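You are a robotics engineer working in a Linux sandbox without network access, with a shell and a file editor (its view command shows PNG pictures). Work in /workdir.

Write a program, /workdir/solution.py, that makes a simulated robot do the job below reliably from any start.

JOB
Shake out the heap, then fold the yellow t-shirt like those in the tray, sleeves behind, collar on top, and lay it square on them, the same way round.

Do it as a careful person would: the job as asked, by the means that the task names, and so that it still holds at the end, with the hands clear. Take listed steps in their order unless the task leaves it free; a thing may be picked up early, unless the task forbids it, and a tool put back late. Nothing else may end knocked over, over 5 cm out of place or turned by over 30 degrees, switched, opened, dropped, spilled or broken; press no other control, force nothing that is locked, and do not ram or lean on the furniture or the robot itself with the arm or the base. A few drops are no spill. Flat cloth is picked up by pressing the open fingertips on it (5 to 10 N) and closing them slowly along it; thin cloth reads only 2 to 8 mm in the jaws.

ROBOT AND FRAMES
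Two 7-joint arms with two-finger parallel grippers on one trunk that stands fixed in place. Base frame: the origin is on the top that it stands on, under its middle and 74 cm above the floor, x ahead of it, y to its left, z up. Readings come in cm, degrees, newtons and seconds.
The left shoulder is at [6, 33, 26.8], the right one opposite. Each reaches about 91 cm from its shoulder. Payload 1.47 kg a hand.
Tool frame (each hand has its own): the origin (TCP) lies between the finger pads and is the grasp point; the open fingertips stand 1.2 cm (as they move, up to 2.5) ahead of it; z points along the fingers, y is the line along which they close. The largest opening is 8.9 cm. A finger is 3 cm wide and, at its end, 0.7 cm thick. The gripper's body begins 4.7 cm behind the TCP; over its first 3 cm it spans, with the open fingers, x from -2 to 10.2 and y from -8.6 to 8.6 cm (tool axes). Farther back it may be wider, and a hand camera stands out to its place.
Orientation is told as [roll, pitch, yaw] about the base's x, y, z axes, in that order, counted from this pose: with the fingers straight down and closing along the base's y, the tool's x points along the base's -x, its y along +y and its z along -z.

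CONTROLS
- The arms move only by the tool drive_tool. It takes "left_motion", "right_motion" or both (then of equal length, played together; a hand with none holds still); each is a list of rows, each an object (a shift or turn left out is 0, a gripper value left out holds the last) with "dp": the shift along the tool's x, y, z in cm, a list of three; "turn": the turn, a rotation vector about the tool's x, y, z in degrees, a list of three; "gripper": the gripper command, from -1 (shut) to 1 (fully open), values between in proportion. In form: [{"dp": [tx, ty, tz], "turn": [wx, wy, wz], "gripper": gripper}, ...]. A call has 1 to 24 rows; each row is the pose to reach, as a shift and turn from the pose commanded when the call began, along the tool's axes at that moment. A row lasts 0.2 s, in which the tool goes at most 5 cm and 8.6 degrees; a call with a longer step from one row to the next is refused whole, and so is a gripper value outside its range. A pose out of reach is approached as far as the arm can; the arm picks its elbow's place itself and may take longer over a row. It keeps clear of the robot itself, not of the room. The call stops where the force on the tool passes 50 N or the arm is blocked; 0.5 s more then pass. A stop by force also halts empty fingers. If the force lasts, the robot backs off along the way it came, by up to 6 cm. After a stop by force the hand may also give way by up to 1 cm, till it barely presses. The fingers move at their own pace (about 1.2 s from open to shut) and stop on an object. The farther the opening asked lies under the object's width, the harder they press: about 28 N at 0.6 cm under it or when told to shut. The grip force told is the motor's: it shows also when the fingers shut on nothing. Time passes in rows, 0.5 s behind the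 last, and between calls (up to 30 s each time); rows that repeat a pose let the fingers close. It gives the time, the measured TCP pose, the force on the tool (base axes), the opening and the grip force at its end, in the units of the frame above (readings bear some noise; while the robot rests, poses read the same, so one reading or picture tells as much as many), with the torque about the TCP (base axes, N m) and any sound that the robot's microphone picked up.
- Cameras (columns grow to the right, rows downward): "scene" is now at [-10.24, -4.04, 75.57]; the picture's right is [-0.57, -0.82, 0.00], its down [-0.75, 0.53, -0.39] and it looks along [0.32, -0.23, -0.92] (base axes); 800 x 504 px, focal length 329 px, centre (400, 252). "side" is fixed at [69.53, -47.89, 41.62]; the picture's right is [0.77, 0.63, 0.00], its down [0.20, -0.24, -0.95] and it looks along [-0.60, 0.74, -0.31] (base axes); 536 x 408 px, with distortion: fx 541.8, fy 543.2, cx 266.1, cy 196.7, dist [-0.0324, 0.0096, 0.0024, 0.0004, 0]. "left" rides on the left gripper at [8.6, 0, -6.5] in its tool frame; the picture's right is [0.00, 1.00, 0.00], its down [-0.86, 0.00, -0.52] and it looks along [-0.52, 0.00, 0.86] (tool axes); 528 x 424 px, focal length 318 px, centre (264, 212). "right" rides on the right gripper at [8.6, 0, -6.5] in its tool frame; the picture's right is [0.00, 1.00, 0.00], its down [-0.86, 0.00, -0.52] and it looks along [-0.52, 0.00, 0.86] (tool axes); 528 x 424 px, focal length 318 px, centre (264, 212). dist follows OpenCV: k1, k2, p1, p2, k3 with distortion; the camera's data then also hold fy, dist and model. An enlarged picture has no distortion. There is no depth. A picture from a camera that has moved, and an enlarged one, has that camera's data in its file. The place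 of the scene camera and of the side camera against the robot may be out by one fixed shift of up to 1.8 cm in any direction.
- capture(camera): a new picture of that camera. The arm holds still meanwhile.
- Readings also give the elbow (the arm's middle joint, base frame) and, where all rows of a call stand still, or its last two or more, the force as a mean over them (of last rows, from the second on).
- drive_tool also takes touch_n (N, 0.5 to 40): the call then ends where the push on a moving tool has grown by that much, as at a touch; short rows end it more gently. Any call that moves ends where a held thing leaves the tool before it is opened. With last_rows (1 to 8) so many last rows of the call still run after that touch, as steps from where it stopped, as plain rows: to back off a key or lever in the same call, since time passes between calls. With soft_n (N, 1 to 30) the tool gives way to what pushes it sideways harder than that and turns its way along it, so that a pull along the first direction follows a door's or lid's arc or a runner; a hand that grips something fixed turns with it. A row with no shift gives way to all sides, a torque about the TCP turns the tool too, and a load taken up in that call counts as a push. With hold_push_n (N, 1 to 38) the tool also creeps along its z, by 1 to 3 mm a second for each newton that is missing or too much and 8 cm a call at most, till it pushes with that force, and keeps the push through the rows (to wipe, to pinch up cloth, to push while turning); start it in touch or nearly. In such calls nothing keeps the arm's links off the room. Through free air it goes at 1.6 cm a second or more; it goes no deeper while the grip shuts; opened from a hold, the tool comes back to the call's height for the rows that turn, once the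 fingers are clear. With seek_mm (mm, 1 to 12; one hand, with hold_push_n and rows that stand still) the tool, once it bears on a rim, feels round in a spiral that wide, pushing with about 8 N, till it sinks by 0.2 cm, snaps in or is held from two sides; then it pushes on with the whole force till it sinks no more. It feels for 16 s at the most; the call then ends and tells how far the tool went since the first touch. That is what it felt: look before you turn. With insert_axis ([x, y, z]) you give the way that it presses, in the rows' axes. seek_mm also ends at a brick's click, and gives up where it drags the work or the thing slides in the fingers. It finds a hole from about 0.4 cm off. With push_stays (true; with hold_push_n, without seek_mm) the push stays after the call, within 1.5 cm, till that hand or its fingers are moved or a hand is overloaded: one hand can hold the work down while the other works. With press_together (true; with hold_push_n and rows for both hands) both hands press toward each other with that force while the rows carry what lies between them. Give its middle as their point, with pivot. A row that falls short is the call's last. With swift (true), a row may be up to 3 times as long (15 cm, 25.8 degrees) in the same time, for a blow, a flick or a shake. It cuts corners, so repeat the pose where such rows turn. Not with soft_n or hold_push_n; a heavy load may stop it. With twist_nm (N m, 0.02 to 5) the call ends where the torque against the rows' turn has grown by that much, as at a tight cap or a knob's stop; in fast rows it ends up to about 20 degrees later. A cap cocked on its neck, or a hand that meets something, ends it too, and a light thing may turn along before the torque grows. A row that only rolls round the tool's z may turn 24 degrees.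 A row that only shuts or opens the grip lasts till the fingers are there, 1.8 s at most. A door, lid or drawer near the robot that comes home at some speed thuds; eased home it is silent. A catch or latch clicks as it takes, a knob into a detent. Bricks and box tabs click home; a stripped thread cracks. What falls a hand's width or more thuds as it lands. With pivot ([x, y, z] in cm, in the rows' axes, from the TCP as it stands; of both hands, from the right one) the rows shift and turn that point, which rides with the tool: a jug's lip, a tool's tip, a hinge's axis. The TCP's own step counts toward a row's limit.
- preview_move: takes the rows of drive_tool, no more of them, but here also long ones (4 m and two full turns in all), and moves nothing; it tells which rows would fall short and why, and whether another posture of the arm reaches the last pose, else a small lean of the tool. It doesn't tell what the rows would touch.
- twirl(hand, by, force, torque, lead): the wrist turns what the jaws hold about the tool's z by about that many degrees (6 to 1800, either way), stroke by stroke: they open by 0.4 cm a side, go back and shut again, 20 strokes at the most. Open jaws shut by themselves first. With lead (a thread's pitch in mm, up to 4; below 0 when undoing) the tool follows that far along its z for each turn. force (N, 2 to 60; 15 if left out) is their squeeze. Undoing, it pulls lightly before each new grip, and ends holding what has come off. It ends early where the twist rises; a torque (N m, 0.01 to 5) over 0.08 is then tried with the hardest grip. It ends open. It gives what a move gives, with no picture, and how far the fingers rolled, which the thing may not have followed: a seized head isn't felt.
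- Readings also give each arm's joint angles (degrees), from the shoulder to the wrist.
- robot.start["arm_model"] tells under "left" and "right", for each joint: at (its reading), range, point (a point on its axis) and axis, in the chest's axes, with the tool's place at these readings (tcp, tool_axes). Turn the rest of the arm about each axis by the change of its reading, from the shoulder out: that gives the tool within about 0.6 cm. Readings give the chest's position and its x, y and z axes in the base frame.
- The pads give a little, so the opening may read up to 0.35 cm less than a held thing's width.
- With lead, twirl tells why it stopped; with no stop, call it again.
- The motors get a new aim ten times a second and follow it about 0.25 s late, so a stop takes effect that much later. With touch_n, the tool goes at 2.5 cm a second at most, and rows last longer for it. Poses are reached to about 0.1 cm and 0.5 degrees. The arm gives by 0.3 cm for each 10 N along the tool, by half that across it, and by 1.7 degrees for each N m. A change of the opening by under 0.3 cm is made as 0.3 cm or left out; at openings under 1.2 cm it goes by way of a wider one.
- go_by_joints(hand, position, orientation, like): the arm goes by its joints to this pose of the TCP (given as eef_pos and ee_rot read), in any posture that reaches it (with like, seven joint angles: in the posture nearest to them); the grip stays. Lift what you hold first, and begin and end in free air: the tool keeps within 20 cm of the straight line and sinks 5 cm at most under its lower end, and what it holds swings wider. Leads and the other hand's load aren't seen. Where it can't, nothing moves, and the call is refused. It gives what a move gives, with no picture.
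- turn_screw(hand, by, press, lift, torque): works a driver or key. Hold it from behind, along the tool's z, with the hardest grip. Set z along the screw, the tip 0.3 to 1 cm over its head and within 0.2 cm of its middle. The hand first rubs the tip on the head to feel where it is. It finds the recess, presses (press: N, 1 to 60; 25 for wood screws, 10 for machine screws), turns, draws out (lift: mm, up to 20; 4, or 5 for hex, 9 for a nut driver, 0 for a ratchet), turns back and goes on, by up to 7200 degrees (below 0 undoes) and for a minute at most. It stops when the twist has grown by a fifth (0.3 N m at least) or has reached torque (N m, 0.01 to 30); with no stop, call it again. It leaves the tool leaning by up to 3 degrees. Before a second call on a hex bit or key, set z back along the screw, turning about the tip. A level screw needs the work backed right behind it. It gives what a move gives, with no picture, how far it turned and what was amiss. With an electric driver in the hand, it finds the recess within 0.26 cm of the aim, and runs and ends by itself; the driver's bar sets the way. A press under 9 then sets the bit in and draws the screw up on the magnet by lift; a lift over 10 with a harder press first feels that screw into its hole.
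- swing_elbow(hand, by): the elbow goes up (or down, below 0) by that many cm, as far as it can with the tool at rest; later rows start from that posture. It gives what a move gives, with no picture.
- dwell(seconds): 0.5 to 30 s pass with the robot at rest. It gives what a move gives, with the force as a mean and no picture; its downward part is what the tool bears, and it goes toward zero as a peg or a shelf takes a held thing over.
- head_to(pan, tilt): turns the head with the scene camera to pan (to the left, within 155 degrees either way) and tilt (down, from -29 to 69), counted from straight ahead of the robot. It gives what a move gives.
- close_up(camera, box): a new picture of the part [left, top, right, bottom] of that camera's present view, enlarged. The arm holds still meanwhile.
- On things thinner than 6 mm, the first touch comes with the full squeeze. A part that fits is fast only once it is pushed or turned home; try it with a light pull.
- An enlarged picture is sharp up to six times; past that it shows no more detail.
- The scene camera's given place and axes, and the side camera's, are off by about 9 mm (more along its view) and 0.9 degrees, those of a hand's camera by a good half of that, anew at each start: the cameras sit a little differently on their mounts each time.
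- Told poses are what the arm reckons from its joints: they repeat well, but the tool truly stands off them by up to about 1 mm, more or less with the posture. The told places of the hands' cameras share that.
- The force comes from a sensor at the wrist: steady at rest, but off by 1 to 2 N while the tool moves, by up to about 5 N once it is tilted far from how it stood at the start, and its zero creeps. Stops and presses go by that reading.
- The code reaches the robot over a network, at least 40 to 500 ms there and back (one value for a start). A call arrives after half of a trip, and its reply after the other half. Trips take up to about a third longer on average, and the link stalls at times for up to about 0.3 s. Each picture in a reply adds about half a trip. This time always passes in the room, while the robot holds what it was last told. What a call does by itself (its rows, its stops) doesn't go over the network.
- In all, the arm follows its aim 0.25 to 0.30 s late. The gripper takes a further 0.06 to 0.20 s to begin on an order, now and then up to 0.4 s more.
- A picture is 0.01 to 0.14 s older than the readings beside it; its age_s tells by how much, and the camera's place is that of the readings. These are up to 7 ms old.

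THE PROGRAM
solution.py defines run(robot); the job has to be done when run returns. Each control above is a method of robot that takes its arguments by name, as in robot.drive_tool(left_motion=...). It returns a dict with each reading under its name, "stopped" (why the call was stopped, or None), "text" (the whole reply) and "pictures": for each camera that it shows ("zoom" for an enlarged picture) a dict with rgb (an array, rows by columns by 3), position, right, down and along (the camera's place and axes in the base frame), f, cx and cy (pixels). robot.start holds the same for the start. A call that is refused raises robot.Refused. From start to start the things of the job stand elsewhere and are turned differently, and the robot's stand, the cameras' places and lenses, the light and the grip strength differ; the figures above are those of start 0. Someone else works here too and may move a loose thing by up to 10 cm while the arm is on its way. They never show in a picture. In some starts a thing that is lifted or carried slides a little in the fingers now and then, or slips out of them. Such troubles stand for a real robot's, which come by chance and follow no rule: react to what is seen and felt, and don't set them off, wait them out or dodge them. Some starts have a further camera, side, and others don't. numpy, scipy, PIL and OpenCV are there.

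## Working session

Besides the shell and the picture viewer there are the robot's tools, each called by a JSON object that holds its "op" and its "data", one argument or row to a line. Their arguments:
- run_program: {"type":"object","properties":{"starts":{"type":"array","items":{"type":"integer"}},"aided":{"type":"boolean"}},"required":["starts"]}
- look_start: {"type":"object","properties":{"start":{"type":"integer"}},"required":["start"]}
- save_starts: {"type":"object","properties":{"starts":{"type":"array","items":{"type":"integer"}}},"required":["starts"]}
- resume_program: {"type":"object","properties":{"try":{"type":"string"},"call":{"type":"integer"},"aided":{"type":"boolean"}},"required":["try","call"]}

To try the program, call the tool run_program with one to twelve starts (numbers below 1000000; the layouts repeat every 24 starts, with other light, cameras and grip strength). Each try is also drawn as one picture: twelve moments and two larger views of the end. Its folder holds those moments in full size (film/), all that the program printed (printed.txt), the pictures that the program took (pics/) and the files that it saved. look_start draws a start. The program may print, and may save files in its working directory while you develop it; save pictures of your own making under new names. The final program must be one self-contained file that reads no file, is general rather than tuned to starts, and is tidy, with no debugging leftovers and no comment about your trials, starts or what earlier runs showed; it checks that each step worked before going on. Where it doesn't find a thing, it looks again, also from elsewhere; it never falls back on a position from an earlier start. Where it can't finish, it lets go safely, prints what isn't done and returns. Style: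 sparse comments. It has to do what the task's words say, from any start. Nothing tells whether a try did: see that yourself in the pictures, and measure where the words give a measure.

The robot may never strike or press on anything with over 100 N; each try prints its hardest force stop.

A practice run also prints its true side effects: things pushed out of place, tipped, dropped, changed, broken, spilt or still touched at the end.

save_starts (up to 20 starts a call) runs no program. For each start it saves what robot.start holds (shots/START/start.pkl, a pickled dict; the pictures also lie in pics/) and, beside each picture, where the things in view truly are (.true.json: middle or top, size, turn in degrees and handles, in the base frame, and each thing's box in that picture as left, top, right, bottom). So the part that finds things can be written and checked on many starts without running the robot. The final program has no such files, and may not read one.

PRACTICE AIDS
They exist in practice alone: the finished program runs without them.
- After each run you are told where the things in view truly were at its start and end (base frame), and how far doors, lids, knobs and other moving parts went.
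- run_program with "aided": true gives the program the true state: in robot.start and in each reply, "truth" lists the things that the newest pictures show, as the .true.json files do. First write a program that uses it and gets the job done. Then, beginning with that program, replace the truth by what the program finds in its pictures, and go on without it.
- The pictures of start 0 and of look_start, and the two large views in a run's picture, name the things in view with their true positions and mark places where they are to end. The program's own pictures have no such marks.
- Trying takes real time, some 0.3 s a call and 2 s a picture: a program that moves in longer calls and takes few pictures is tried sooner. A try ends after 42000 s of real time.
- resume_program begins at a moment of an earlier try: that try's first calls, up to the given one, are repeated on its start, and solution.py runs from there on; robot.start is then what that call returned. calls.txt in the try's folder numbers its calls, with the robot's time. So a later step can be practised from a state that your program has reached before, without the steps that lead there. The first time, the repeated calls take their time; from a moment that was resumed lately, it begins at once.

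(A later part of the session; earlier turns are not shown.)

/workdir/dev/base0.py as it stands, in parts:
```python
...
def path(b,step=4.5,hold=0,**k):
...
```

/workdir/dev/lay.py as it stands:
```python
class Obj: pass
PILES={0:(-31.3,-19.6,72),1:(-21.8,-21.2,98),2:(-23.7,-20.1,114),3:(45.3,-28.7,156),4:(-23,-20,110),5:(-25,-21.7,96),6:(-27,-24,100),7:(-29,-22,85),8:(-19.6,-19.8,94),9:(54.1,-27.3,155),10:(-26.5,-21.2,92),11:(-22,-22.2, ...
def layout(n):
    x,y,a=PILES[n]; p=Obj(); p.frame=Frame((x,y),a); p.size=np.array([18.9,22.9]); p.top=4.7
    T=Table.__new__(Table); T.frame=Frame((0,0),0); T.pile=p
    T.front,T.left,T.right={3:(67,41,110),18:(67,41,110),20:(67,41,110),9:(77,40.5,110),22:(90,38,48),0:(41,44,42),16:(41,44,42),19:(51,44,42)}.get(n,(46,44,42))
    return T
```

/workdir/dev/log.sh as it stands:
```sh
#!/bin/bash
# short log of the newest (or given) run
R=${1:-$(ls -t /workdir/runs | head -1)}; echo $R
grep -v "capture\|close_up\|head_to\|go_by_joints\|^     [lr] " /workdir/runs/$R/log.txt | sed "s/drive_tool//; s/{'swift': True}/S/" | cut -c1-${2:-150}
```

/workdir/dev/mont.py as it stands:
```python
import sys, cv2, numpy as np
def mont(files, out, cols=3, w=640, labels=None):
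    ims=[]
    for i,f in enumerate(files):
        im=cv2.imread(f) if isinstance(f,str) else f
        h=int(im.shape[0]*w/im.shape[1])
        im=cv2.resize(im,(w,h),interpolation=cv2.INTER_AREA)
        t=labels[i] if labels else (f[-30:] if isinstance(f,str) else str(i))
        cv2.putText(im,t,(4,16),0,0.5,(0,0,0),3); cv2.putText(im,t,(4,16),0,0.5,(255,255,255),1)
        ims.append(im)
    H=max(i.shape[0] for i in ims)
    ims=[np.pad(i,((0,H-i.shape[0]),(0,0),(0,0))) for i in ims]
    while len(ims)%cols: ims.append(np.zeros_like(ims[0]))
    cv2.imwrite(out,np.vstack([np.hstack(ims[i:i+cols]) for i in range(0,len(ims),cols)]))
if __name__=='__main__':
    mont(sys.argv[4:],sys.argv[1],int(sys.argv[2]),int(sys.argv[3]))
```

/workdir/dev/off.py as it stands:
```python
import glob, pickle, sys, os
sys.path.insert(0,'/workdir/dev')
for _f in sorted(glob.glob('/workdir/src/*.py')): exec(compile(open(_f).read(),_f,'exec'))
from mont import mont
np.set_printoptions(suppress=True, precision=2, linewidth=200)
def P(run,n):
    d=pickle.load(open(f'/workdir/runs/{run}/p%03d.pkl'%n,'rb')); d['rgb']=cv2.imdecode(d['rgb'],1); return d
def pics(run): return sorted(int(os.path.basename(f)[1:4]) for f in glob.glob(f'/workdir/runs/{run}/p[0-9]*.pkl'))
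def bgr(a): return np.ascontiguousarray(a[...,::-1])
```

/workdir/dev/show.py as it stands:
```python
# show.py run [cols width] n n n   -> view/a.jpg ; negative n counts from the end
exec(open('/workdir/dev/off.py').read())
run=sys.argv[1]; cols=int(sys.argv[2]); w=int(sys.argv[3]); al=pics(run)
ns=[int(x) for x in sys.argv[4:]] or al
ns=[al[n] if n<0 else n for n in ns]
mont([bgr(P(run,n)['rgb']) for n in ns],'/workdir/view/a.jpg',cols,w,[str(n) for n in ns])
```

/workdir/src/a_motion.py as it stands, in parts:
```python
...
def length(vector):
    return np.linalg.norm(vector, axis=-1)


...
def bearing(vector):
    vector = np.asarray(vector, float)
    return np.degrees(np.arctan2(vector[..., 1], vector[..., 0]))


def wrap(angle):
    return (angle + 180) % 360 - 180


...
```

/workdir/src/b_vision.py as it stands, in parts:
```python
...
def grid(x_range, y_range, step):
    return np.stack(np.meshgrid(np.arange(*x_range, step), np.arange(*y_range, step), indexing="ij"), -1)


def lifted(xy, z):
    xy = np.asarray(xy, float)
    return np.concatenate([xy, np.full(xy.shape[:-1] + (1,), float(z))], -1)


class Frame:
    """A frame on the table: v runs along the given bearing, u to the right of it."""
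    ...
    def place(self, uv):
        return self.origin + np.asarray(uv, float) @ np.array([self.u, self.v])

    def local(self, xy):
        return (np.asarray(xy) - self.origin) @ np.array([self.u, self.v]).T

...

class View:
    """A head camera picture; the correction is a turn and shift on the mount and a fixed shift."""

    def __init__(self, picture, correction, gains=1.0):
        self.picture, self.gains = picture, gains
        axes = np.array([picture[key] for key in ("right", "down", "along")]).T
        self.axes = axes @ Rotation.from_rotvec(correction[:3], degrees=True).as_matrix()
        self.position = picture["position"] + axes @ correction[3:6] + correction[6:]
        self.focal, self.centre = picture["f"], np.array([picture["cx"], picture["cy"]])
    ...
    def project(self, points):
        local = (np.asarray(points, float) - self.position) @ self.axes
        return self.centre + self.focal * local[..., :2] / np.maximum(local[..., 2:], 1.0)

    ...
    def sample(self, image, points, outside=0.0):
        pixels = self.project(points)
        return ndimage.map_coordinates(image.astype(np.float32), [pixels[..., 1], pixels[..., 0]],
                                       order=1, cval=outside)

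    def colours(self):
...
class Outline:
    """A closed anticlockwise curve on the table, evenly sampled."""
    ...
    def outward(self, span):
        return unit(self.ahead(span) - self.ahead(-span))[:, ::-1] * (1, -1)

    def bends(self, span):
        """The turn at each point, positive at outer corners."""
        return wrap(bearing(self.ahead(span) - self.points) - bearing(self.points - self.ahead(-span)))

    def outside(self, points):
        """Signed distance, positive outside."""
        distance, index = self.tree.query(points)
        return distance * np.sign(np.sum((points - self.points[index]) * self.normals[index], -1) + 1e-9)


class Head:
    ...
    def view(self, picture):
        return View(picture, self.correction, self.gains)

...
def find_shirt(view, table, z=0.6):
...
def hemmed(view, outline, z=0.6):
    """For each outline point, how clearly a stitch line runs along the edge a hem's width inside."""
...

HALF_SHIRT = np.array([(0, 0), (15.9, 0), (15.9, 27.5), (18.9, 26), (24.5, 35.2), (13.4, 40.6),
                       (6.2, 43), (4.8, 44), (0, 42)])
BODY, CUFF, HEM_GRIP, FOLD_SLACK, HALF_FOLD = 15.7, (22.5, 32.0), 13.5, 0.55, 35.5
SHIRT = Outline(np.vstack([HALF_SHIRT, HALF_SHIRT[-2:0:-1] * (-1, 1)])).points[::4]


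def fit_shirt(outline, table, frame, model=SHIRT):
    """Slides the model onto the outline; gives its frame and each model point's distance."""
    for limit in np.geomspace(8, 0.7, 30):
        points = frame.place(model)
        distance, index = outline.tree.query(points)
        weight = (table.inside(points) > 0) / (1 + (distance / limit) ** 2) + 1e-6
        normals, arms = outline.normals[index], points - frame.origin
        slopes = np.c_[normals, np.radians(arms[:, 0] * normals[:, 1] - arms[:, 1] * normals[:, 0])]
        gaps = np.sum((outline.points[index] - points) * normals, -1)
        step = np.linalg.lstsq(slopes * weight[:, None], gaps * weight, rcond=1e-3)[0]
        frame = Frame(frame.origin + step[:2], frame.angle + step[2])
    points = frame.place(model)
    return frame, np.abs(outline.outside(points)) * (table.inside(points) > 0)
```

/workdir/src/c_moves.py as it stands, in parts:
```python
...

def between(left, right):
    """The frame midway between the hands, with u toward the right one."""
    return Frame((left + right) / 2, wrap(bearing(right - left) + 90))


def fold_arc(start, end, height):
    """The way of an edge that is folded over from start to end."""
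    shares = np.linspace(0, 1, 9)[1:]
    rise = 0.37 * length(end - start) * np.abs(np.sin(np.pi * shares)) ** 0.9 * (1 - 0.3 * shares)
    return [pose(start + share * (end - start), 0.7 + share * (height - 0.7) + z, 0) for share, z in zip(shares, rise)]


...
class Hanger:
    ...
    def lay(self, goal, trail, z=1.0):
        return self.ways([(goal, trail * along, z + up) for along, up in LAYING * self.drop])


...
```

```bash
cd /workdir; dev/log.sh 023_start9 200; python3 dev/show.py 023_start9 2 800 -7 -5 -3 -1
```

```text
023_start9
fit [35.3 30.3] -91.6150064501038 0.4051113005176357 1.3509822584186242
take margin 2.552183151245117
#5  [18] S T27 t 96.1  
     T [[[19.6, 30.5, 0.3], [50.3, 29.8, 0.3], [52.1, -1.9, 0.7], [14.4, -0.6, 0.1]], [34.3, -11.7, 0.5], 0.92, 3.4]
#6  [8] {'hold_push_n': 6} T58 t 98.5  
     T [[[19.8, 29.2, 0.2], [49.7, 30.1, 0.5], [52.1, -1.9, 0.7], [14.4, -0.6, 0.1]], [34.4, -11.7, 0.5], 0.91, 3.5]
#7  [15] {} T120 t 102.4  
     T [[[29.6, 30.5, 1.4], [41.2, 29.6, 2.3], [51.3, 0.3, 0.7], [13.7, 0.5, 0.2]], [34.3, -11.3, 0.2], 0.74, 3.3]
route margin 2.0001869201660156
#8  [13] {} T158 t 105.0  
     ! left hand out of reach, approached as far as the arm can: row 4 (row 4: the arm would meet the robot's body; short by 0.1 cm and 3.0 degrees)
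     T [[[29.1, 30.4, 1.8], [41.2, 30.3, 2.8], [51.3, 0.3, 0.7], [13.7, 0.5, 0.2]], [34.3, -11.3, 0.2], 0.76, 3.3]
#9  [13] S T177 t 109.3  
[20.8 27.8]
[-19.8  30.7]
take margin 1.089674472808838
#13  [15] S T201 t 116.0  
     T [[[29.1, 30.4, 1.8], [41.6, 30.4, 2.6], [51.0, 0.4, 0.1], [13.6, 0.6, 0.1]], [34.3, -11.3, 0.2], 0.76, 3.1]
#14  [8] {'hold_push_n': 6} T244 t 118.5  
     T [[[29.0, 30.4, 1.8], [41.8, 30.4, 2.6], [51.1, 0.4, 0.1], [15.5, 0.9, 0.2]], [34.3, -11.3, 0.2], 0.76, 3.0]
#15  [2] {} T281 t 120.5  
     T [[[27.4, 30.0, 1.4], [41.8, 30.4, 2.6], [52.3, 1.0, 0.1], [15.0, -1.0, 1.5]], [34.9, -11.0, 0.2], 0.79, 3.2]
route margin 3.5480871200561523
#18  [10] {} T351 t 124.3  
     T [[[27.9, 29.9, 2.3], [41.8, 30.4, 2.6], [52.3, 1.0, 0.1], [33.3, -1.5, 2.0]], [34.9, -11.1, 0.2], 0.69, 3.8]
route margin 3.7100772857666016
#19  [7] {} T391 t 126.5  
     T [[[27.8, 29.9, 2.2], [41.8, 30.4, 2.6], [52.3, 1.0, 0.1], [34.0, -1.4, 0.9]], [34.9, -11.1, 0.2], 0.7, 2.9]
#20  [12] S T445 t 129.8  
     T [[[27.8, 29.9, 2.2], [41.8, 30.4, 2.6], [52.2, 1.0, 0.1], [34.0, -1.4, 0.9]], [34.9, -11.1, 0.2], 0.7, 2.9]
route margin 7.41704870091255
#21  [8] {} T484 t 132.2  
     T [[[27.8, 29.9, 2.2], [41.4, 30.0, 3.0], [37.6, 1.4, 1.4], [33.9, -1.4, 0.9]], [34.7, -11.2, 0.4], 0.61, 3.0]
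route margin 7.630643522618075
#22  [6] {} T508 t 134.2  
     T [[[27.8, 29.9, 2.2], [41.4, 30.0, 3.0], [37.7, 1.5, 1.2], [33.9, -1.4, 0.8]], [34.8, -11.2, 0.4], 0.61, 3.0]
#23  [12] S T518 t 138.3  
#26 dwell [] {'seconds': 0.5} T525 t 140.5  
```

View /workdir/view/a.jpg

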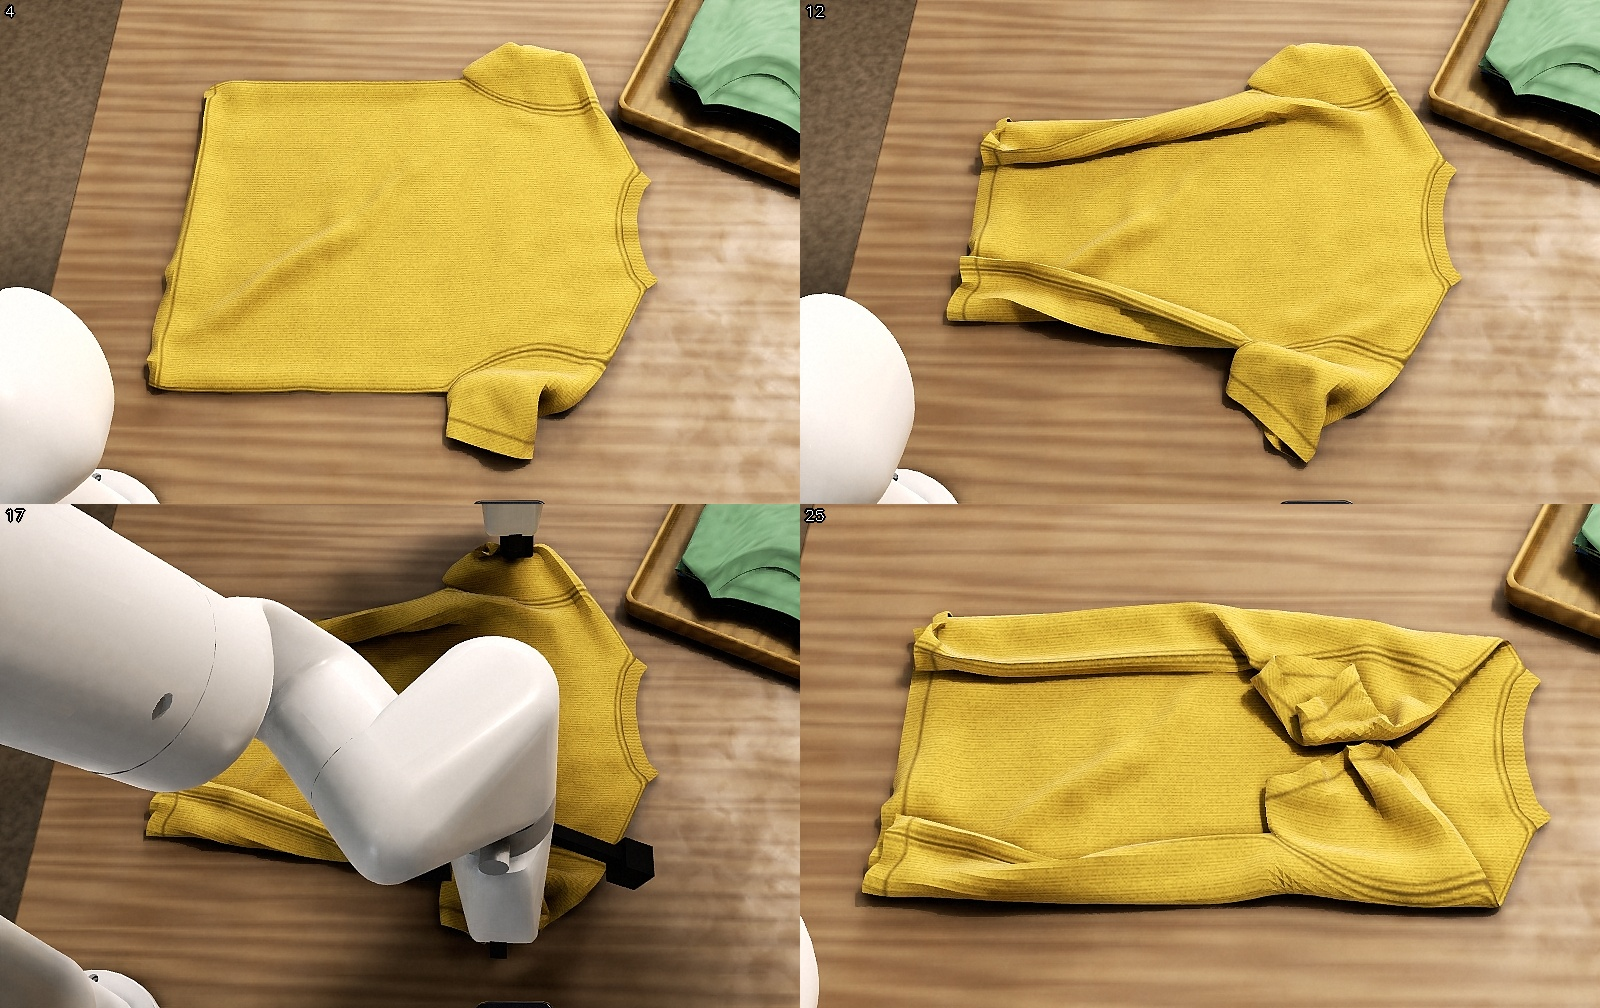

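```bash
cd /workdir; cat > /tmp/a.py <<'E'
exec(open('/workdir/dev/off.py').read())
ims=[];lab=[]
for r in ('007_start1','007_start2','007_start33','007_start4','007_start5','007_start9','009_start9','010_start9'):
    for n in pics(r):
        p=P(r,n)
        if p['f']>500: ims.append(bgr(p['rgb'])); lab.append(f'{r} {n}')
print(len(ims)); mont(ims[:24],'/workdir/view/a.jpg',4,490,lab)
E
python3 /tmp/a.py; sed -n '/^def experiment/,/^def run/p' runs/007_start9/solution.py | cut -c1-250; cat dev/e2.py | cut -c1-250
```

```text
7
def experiment(robot):
    a,H,T=setup(robot); o=see(a,H,T)
    hem=o.points[np.argmin(o.points@(1,1))]; cuff=o.points[np.argmin(o.points@(0,1))]; print(hem,cuff)
    n=np.array([0,-1.])
    G={'left':(edge_pose(hem+(2.3,0),n,0),n),'right':(edge_pose(cuff+(-.7,0),n,0,3,4.5),n)}
    G['right'][0][LEAN]=(-12,0)
    approach(a,G); pinch(a,G)
    L,R=a.at('left'),a.at('right')
    go(a,{'left':[altered(L,xy=(42,14),z=18),tip_pose((50,35),35,-90,(-25,0))],'right':[altered(R,xy=(62,0),z=20,lean=(-25,0)),tip_pose((50,4),42,-90,(-35,-15))]},6)
    H.look()
    go(a,{'left':[tip_pose((58,36),27,-90,(-30,0)),tip_pose((48,36),12,-90,(-30,0)),tip_pose((29,36),1.5,-90,(0,0))],'right':[tip_pose((58,3),34,-90,(-40,-15)),tip_pose((45,3),17,-90,(-35,0)),tip_pose((22,3),1.5,-90,(-15,0))]})
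    release(a,HANDS); o=see(a,H,T)
    F,d=fit_shirt(o,T,Frame((42,38),-90)); print('fit',F.origin,F.angle,d.mean(),d.max())
    a.call('dwell',seconds=.5)
```

View /workdir/view/a.jpg

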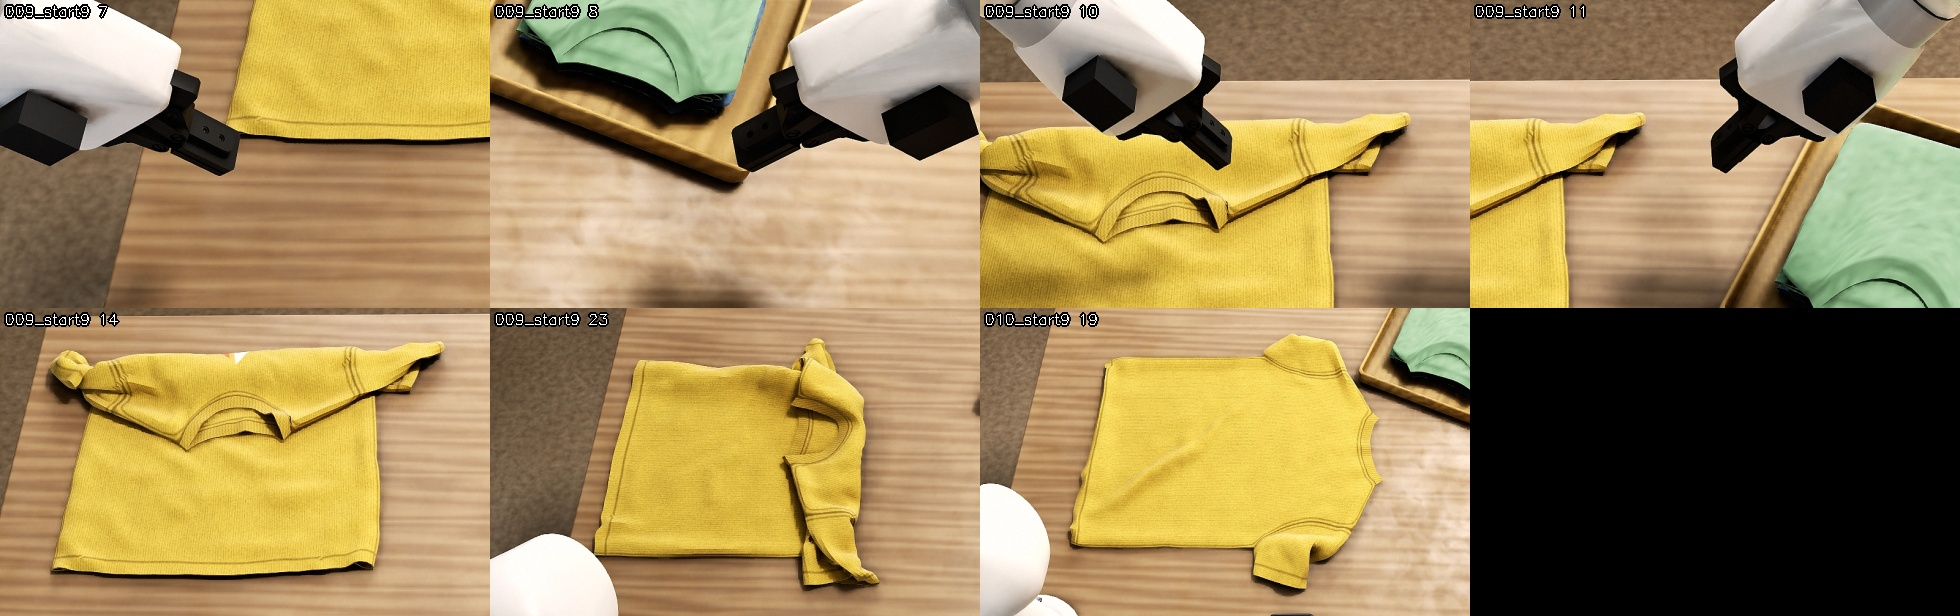

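```bash
cd /workdir && ls runs/007_start9 runs/007_start9/pics runs/007_start1/pics| head -60; sed -n '/^def run/,$p' runs/007_start9/solution.py | cut -c1-220 | head -60; python3 dev/mont.py view/a.jpg 4 490 $(ls runs/007_start9/pics/*.png runs/007_start1/pics/*.png | head -16)
```

```text
runs/007_start1/pics:
000_left.json
000_left.png
000_right.json
000_right.png
000_scene.json
000_scene.png
000_side.json
000_side.png
004_scene.json
004_scene.png
012_zoom.json
012_zoom.png
015_zoom.json
015_zoom.png
021_zoom.json
021_zoom.png

runs/007_start9:
calls.txt
film
film.png
pics
printed.txt
solution.py

runs/007_start9/pics:
000_left.json
000_left.png
000_right.json
000_right.png
000_scene.json
000_scene.png
000_side.json
000_side.png
005_scene.json
005_scene.png
011_zoom.json
011_zoom.png
015_zoom.json
015_zoom.png
021_zoom.json
021_zoom.png
def run(robot):
    b=Bot(robot); sid=start_id(robot); print('start',sid,time.strftime('%H:%M:%S'))
    if sid==9:
        go(b,'left',[45,18,15],rpy(0,0,235)); go(b,'right',[57,-0.3,15],rpy(0,0,180))
        b.call('head_to',pan=10,tilt=55); c=b.call('capture',camera='scene')['pictures']['scene']
        grip(b,left=gv(4),right=gv(4))
        pinch(b,4,left=(46.3,17.6),right=(56.6,-0.3))
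        tr(path(b,left=[([44,22,25],),([36,32,48],rpy(0,0,180))],right=[([52,-2,25],),([36,-4,48],)]))
        zoom(b,[36,14,30],30,c=c)
        tr(shake(b,('left','right')))
        tr(b.move(left=([36,42,48],),right=([36,-14,48],),touch_n=4))
        zoom(b,[36,14,30],30,c=c)
        yl=b.pose('left')[0][1]-1; yr=b.pose('right')[0][1]+1
        pts=[(27,42),(40,22),(68,3)]
        tr(path(b,left=[([x,yl,z],) for x,z in pts],right=[([x,yr,z],) for x,z in pts]))
        grip(b,left=0,right=0)
        tr(path(b,left=[([68,yl,12],),([40,60,30],)],right=[([68,yr,12],),([40,-40,30],)]))
        zoom(b,[46,14,0],30,c=c)
    elif sid in(1,33):
        go(b,'right',[30,-55,30],rpy(0,0,150))
        b.call('head_to',pan=0,tilt=55); c=b.call('capture',camera='scene')['pictures']['scene']
        g,yaw=((20.8,-10.6),145) if sid==1 else ((43.2,9.8),240)
        go(b,'left',[*g,15],rpy(0,0,yaw)); grip(b,left=gv(4))
        pinch(b,4,left=g)
        tr(path(b,left=[([g[0]+4,g[1]+4,25],),([32,15,58],rpy(0,0,180))]))
        zoom(b,[32,15,35],30,c=c)
        tr(shake(b,('left',)))
        zoom(b,[32,15,35],30,c=c)
        tr(path(b,left=[([30,28,50],),([28,5,22],),([26,-22 if sid==1 else -14,3],)]))
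        grip(b,left=0)
        p=b.pose('left')[0]
        tr(path(b,left=[(p+[0,0,15],),([40,45,30],)]))
        zoom(b,[28,0,0],25,c=c)
    else:
        go(b,'left',[15,65,30],rpy(0,0,240))
        if sid in (2,4,5):
            go(b,'right',[32,-15,12],rpy(0,0,215))
            p0,Q=b.pose('right')
            R={2:rpy(0,0,270),4:Rot.from_euler('y',25,degrees=True).as_matrix()@rpy(0,0,180),5:rpy(0,0,180)}[sid]
            for x in (0,5,10,14,18):
                for y in (-24,-20,-16,-12,-6,0):
                    o=robot.preview_move(right_motion=[{'dp':(Q.T@(np.array([x,y,2.5])-p0)).tolist(),'turn':Rot.from_matrix(Q.T@R).as_rotvec(degrees=True).tolist()}])
                    print(x,y,o['text'])
    if sid in(1,9,33):
        for i in range(3): b.call('dwell',seconds=.5)
    print('end',time.strftime('%H:%M:%S'))
    print('.'*2500)
```

View /workdir/view/a.jpg

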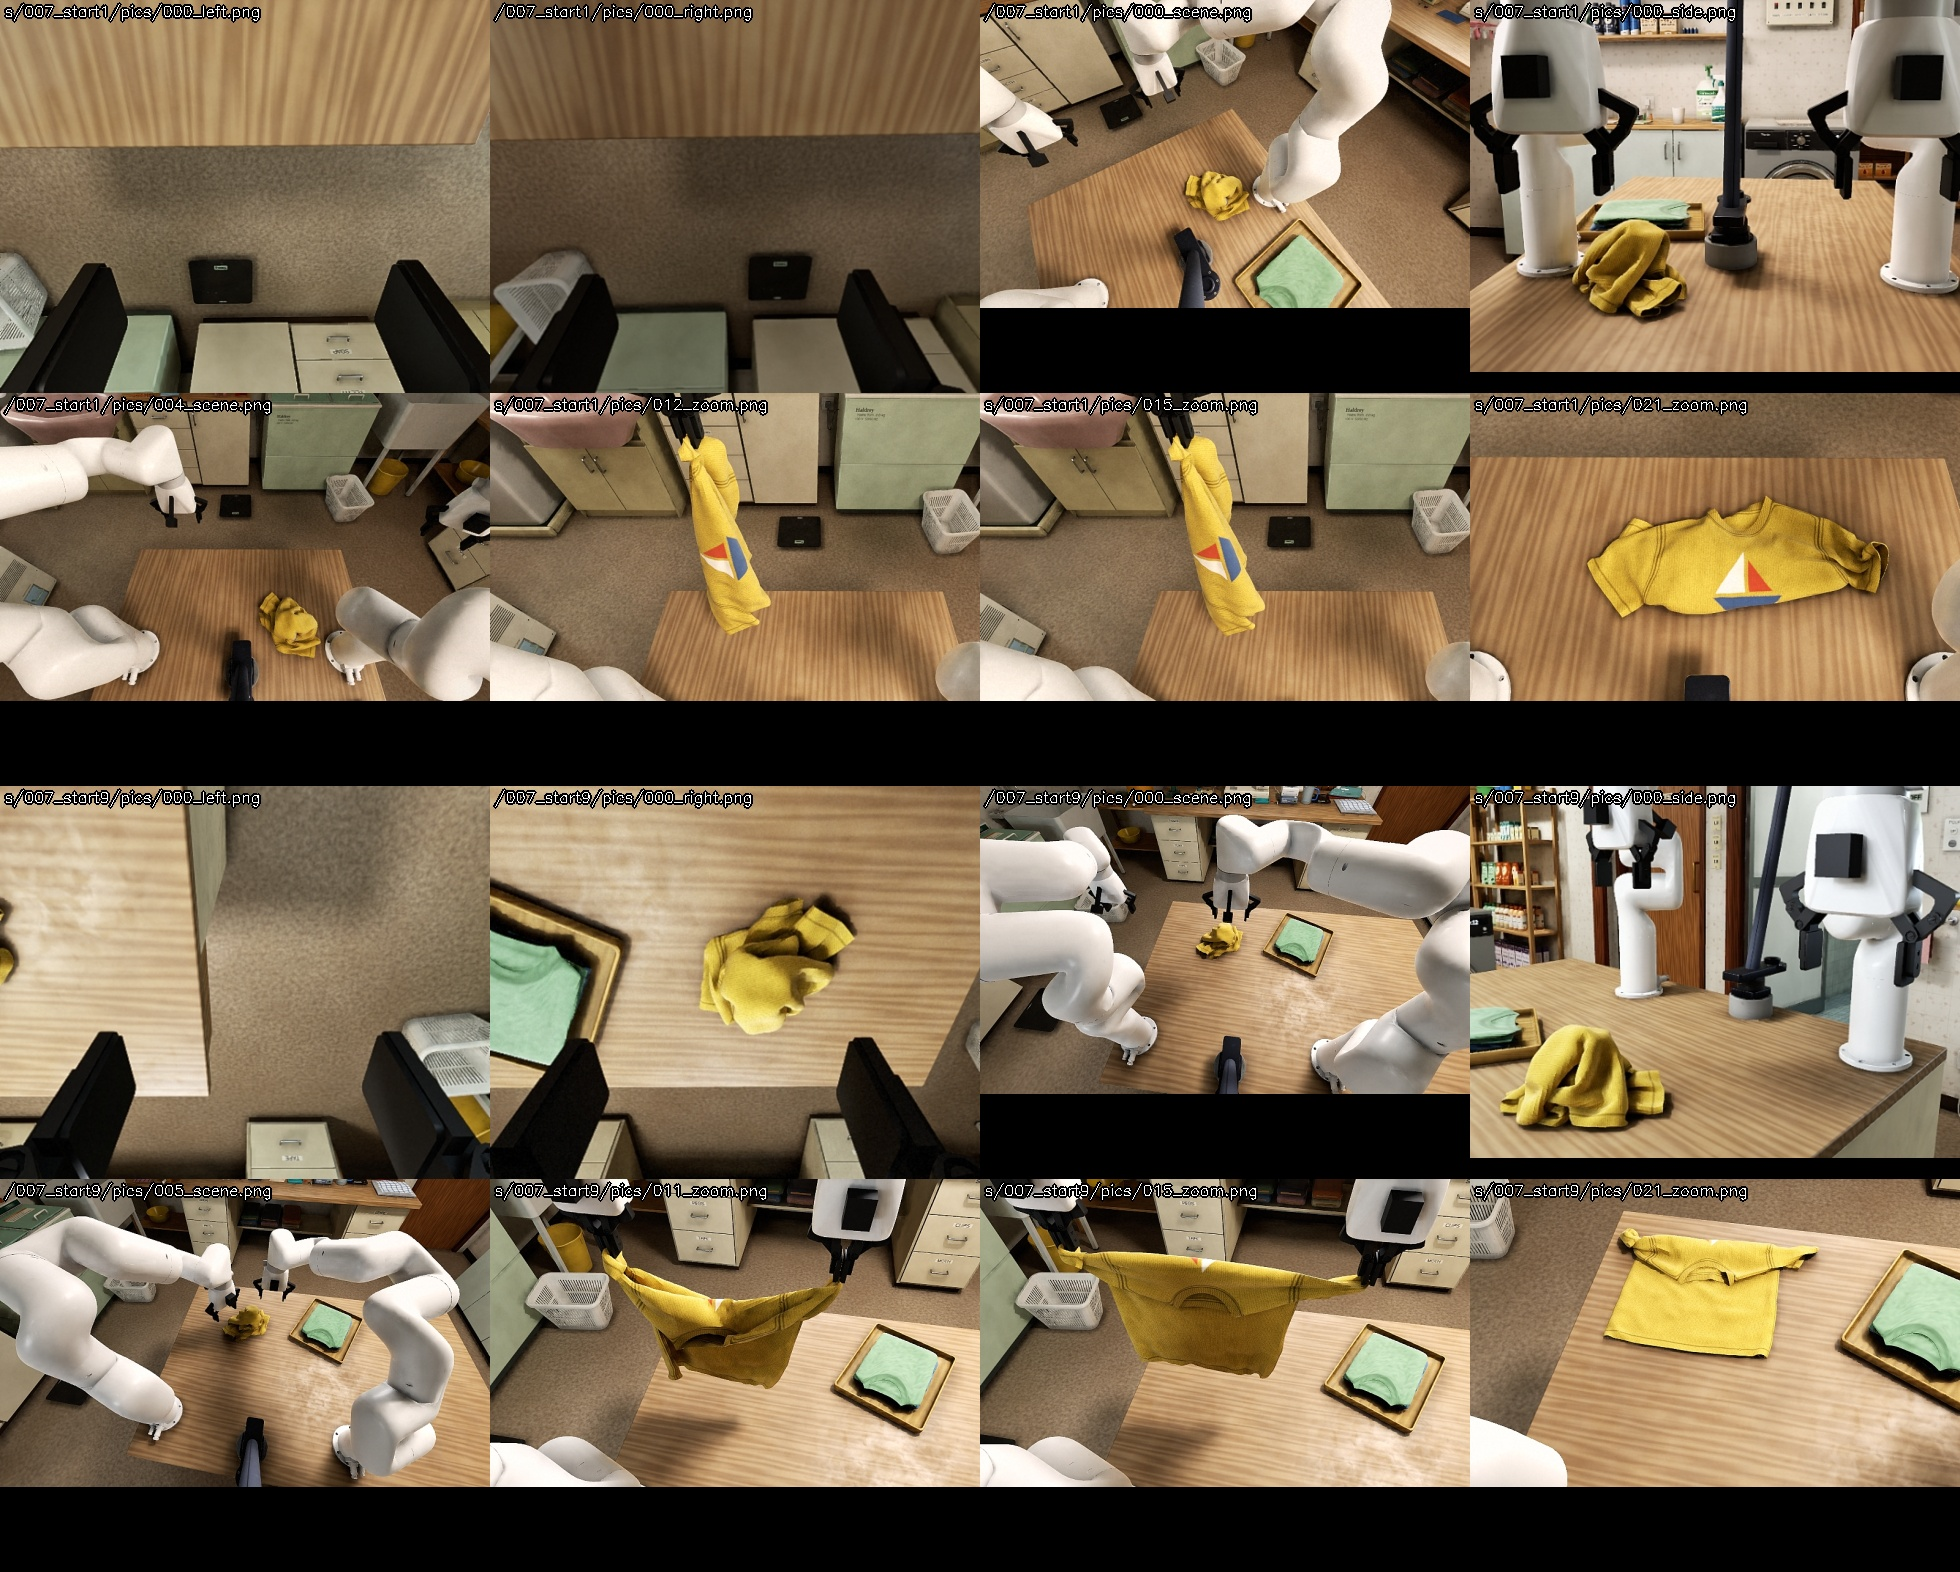

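```bash
cd /workdir
python3 - <<'E'
s=open('/workdir/src/b_vision.py').read()
i=s.index('HALF_SHIRT =')
s=s[:i]+'''HALF_SHIRT = np.array([(0, 0), (15.9, 0), (15.9, 27.5), (18.9, 26), (24.5, 35.2), (13.4, 40.6),
                       (6.2, 43), (4.8, 44), (0, 42)])
SHIRT = Outline(np.vstack([HALF_SHIRT, HALF_SHIRT[-2:0:-1] * (-1, 1)])).points[::4]
BODY = SHIRT[(np.abs(SHIRT[:, 0]) < 12.5) | (SHIRT[:, 1] < 24)]
HEM = SHIRT[SHIRT[:, 1] < 6]
HALF_WIDTH = 15.8


class Sight:
    """The yellow shirt as one enlarged picture shows it."""

    def __init__(self, view, outline):
        self.view, self.outline = view, outline
        self.hemmed = hemmed(view, outline)

    def face_up(self):
        """Whether the print on the chest shows."""
        points = grid((-30, 30), (-30, 30), 0.5).reshape(-1, 2) + self.outline.centre
        points = points[self.outline.outside(points) < -1]
        return self.view.sample(self.view.colours()["blue"], lifted(points, 0.6)).sum() / 4 > 6

    def cuffs(self):
        """For each outline point, how much it looks like the middle of a cuff that lies free."""
        outline = self.outline
        normals = outline.outward(1.5)
        tangents = normals[:, ::-1] * (-1, 1)
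        free = [np.clip(outline.outside(outline.points - 2.5 * normals + side * 7.5 * tangents) + 1, 0, 2) / 2
                for side in (-1, 1)]
        full = np.prod([outline.outside(outline.points - 2.5 * normals + side * 2 * tangents) < 0 for side in (-1, 1)], 0)
        straight = 1 / (1 + (outline.bends(2.0) / 30) ** 2)
        return ndimage.uniform_filter1d((self.hemmed + 0.15) * (1 + sum(free)) / 3 * straight * full, 9, mode="wrap")

    def edge(self, index):
        return self.outline.points[index], self.outline.outward(1.5)[index]

    def edge_near(self, xy):
        return self.edge(self.outline.tree.query(xy)[1])

    def fit(self, frame, model):
        """Slides the model onto the outline; gives its frame and each model point's distance."""
        outline = self.outline
        for limit in np.geomspace(6, 0.7, 24):
            points = frame.place(model)
            distance, index = outline.tree.query(points)
            weight = 1 / (1 + (distance / limit) ** 2)
            normals, arms = outline.normals[index], points - frame.origin
            slopes = np.c_[normals, np.radians(arms[:, 0] * normals[:, 1] - arms[:, 1] * normals[:, 0])]
            gaps = np.sum((outline.points[index] - points) * normals, -1)
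            step = np.linalg.lstsq(slopes * weight[:, None], gaps * weight, rcond=1e-3)[0]
            frame = Frame(frame.origin + step[:2], frame.angle + step[2])
        return frame, np.abs(outline.outside(frame.place(model)))

    def hem(self):
        """The shirt's frame and the two ends of its hem, if most of the hem lies straight."""
        outline = self.outline
        level = self.hemmed * (np.abs(outline.bends(3.0)) < 35)
        run = ndimage.uniform_filter1d(level, int(24 / outline.STEP), mode="wrap") * (np.abs(outline.bends(11)) < 30)
        middle = run.argmax()
        if run[middle] < 0.55:
            return None
        frame = Frame(outline.points[middle], bearing(-outline.outward(10)[middle]))
        near = frame.local(np.roll(outline.points, 90 - middle, axis=0)[:180])
        ends = [frame.place(near[np.argmax(near @ (side, -1))]) for side in (-1, 1)]
        return (between(*ends), ends) if 21 < length(ends[1] - ends[0]) < 35 else None

    def extent(self, frame, side, low, high):
        """How far the cloth reaches to one side between two heights above the hem."""
        u, v = frame.local(self.outline.points).T
        return np.max(side * u[(v > low) & (v < high)], initial=0)


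'''
s=s.replace('''class View:''','''def between(left, right):
    """The frame midway between two points, with u toward the right one."""
    return Frame((left + right) / 2, wrap(bearing(right - left) + 90))


class View:''')
open('/workdir/src/b_vision.py','w').write(s)
s=open('/workdir/src/c_moves.py').read()
i=s.index('def between'); j=s.index('def fold_arc')
open('/workdir/src/c_moves.py','w').write(s[:i]+s[j:])
E
cat > dev/feat.py <<'E'
exec(open('/workdir/dev/off.py').read()); exec(open('/workdir/dev/lay.py').read())
TB=layout(22); TB.left=TB.right=60
def sight(run,n,z=.6):
    p=P(run,n); fix=p.get('fix') or (np.zeros(9),1.); v=View(p,*fix); o=find_shirt(v,TB,z)
    return o and Sight(v,o)
def draw(s,z=.6):
    v,o=s.view,s.outline; im=bgr(v.picture['rgb']); px=lambda q:tuple(int(x) for x in v.project(lifted(q,z))); c=s.cuffs()
    for q,n,h,k in zip(o.points,o.normals,s.hemmed,c):
        cv2.circle(im,px(q),1,(255,int(255*h),0),-1); cv2.circle(im,px(q+n*3*k),1,(0,0,255),-1)
    cv2.circle(im,px(o.points[c.argmax()]),7,(0,0,255),2); cv2.putText(im,'%.2f up%d A%d'%(c.max(),s.face_up(),o.area),(10,490),0,.9,(255,255,255),2)
    h=s.hem()
    if h: cv2.line(im,px(h[1][0]),px(h[1][1]),(255,0,255),2)
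    return im
E
cat > /tmp/a.py <<'E'
exec(open('/workdir/dev/feat.py').read())
ims=[];lab=[]
L=[(os.path.basename(r),n) for r in sorted(glob.glob('/workdir/runs/008*')) for n in pics(os.path.basename(r))]
print([(n,int(P('008_start1',n)['f'])) for n in pics('008_start1')])
L=[(os.path.basename(r),pics(os.path.basename(r))[-1]) for r in sorted(glob.glob('/workdir/runs/008*'))]+[('009_start9',14),('009_start9',23),('010_start9',19),('022_start9',18)]
for r,n in L:
    s=sight(r,n)
    if s: ims.append(draw(s)); lab.append(f'{r} {n}')
mont(ims,'/workdir/view/a.jpg',4,490,lab)
E
python3 /tmp/a.py
```

```text
Traceback (most recent call last):
  File "/tmp/a.py", line 1, in <module>
    exec(open('/workdir/dev/feat.py').read())
    ~~~~^^^^^^^^^^^^^^^^^^^^^^^^^^^^^^^^^^^^^
  File "<string>", line 1, in <module>
  File "<string>", line 3, in <module>
  File "/workdir/src/c_moves.py", line 118, in <module>
    def side_folds(shirt, side, crease, hem=(BODY, 0.0), cuff=CUFF):
                                                              ^^^^
NameError: name 'CUFF' is not defined
```

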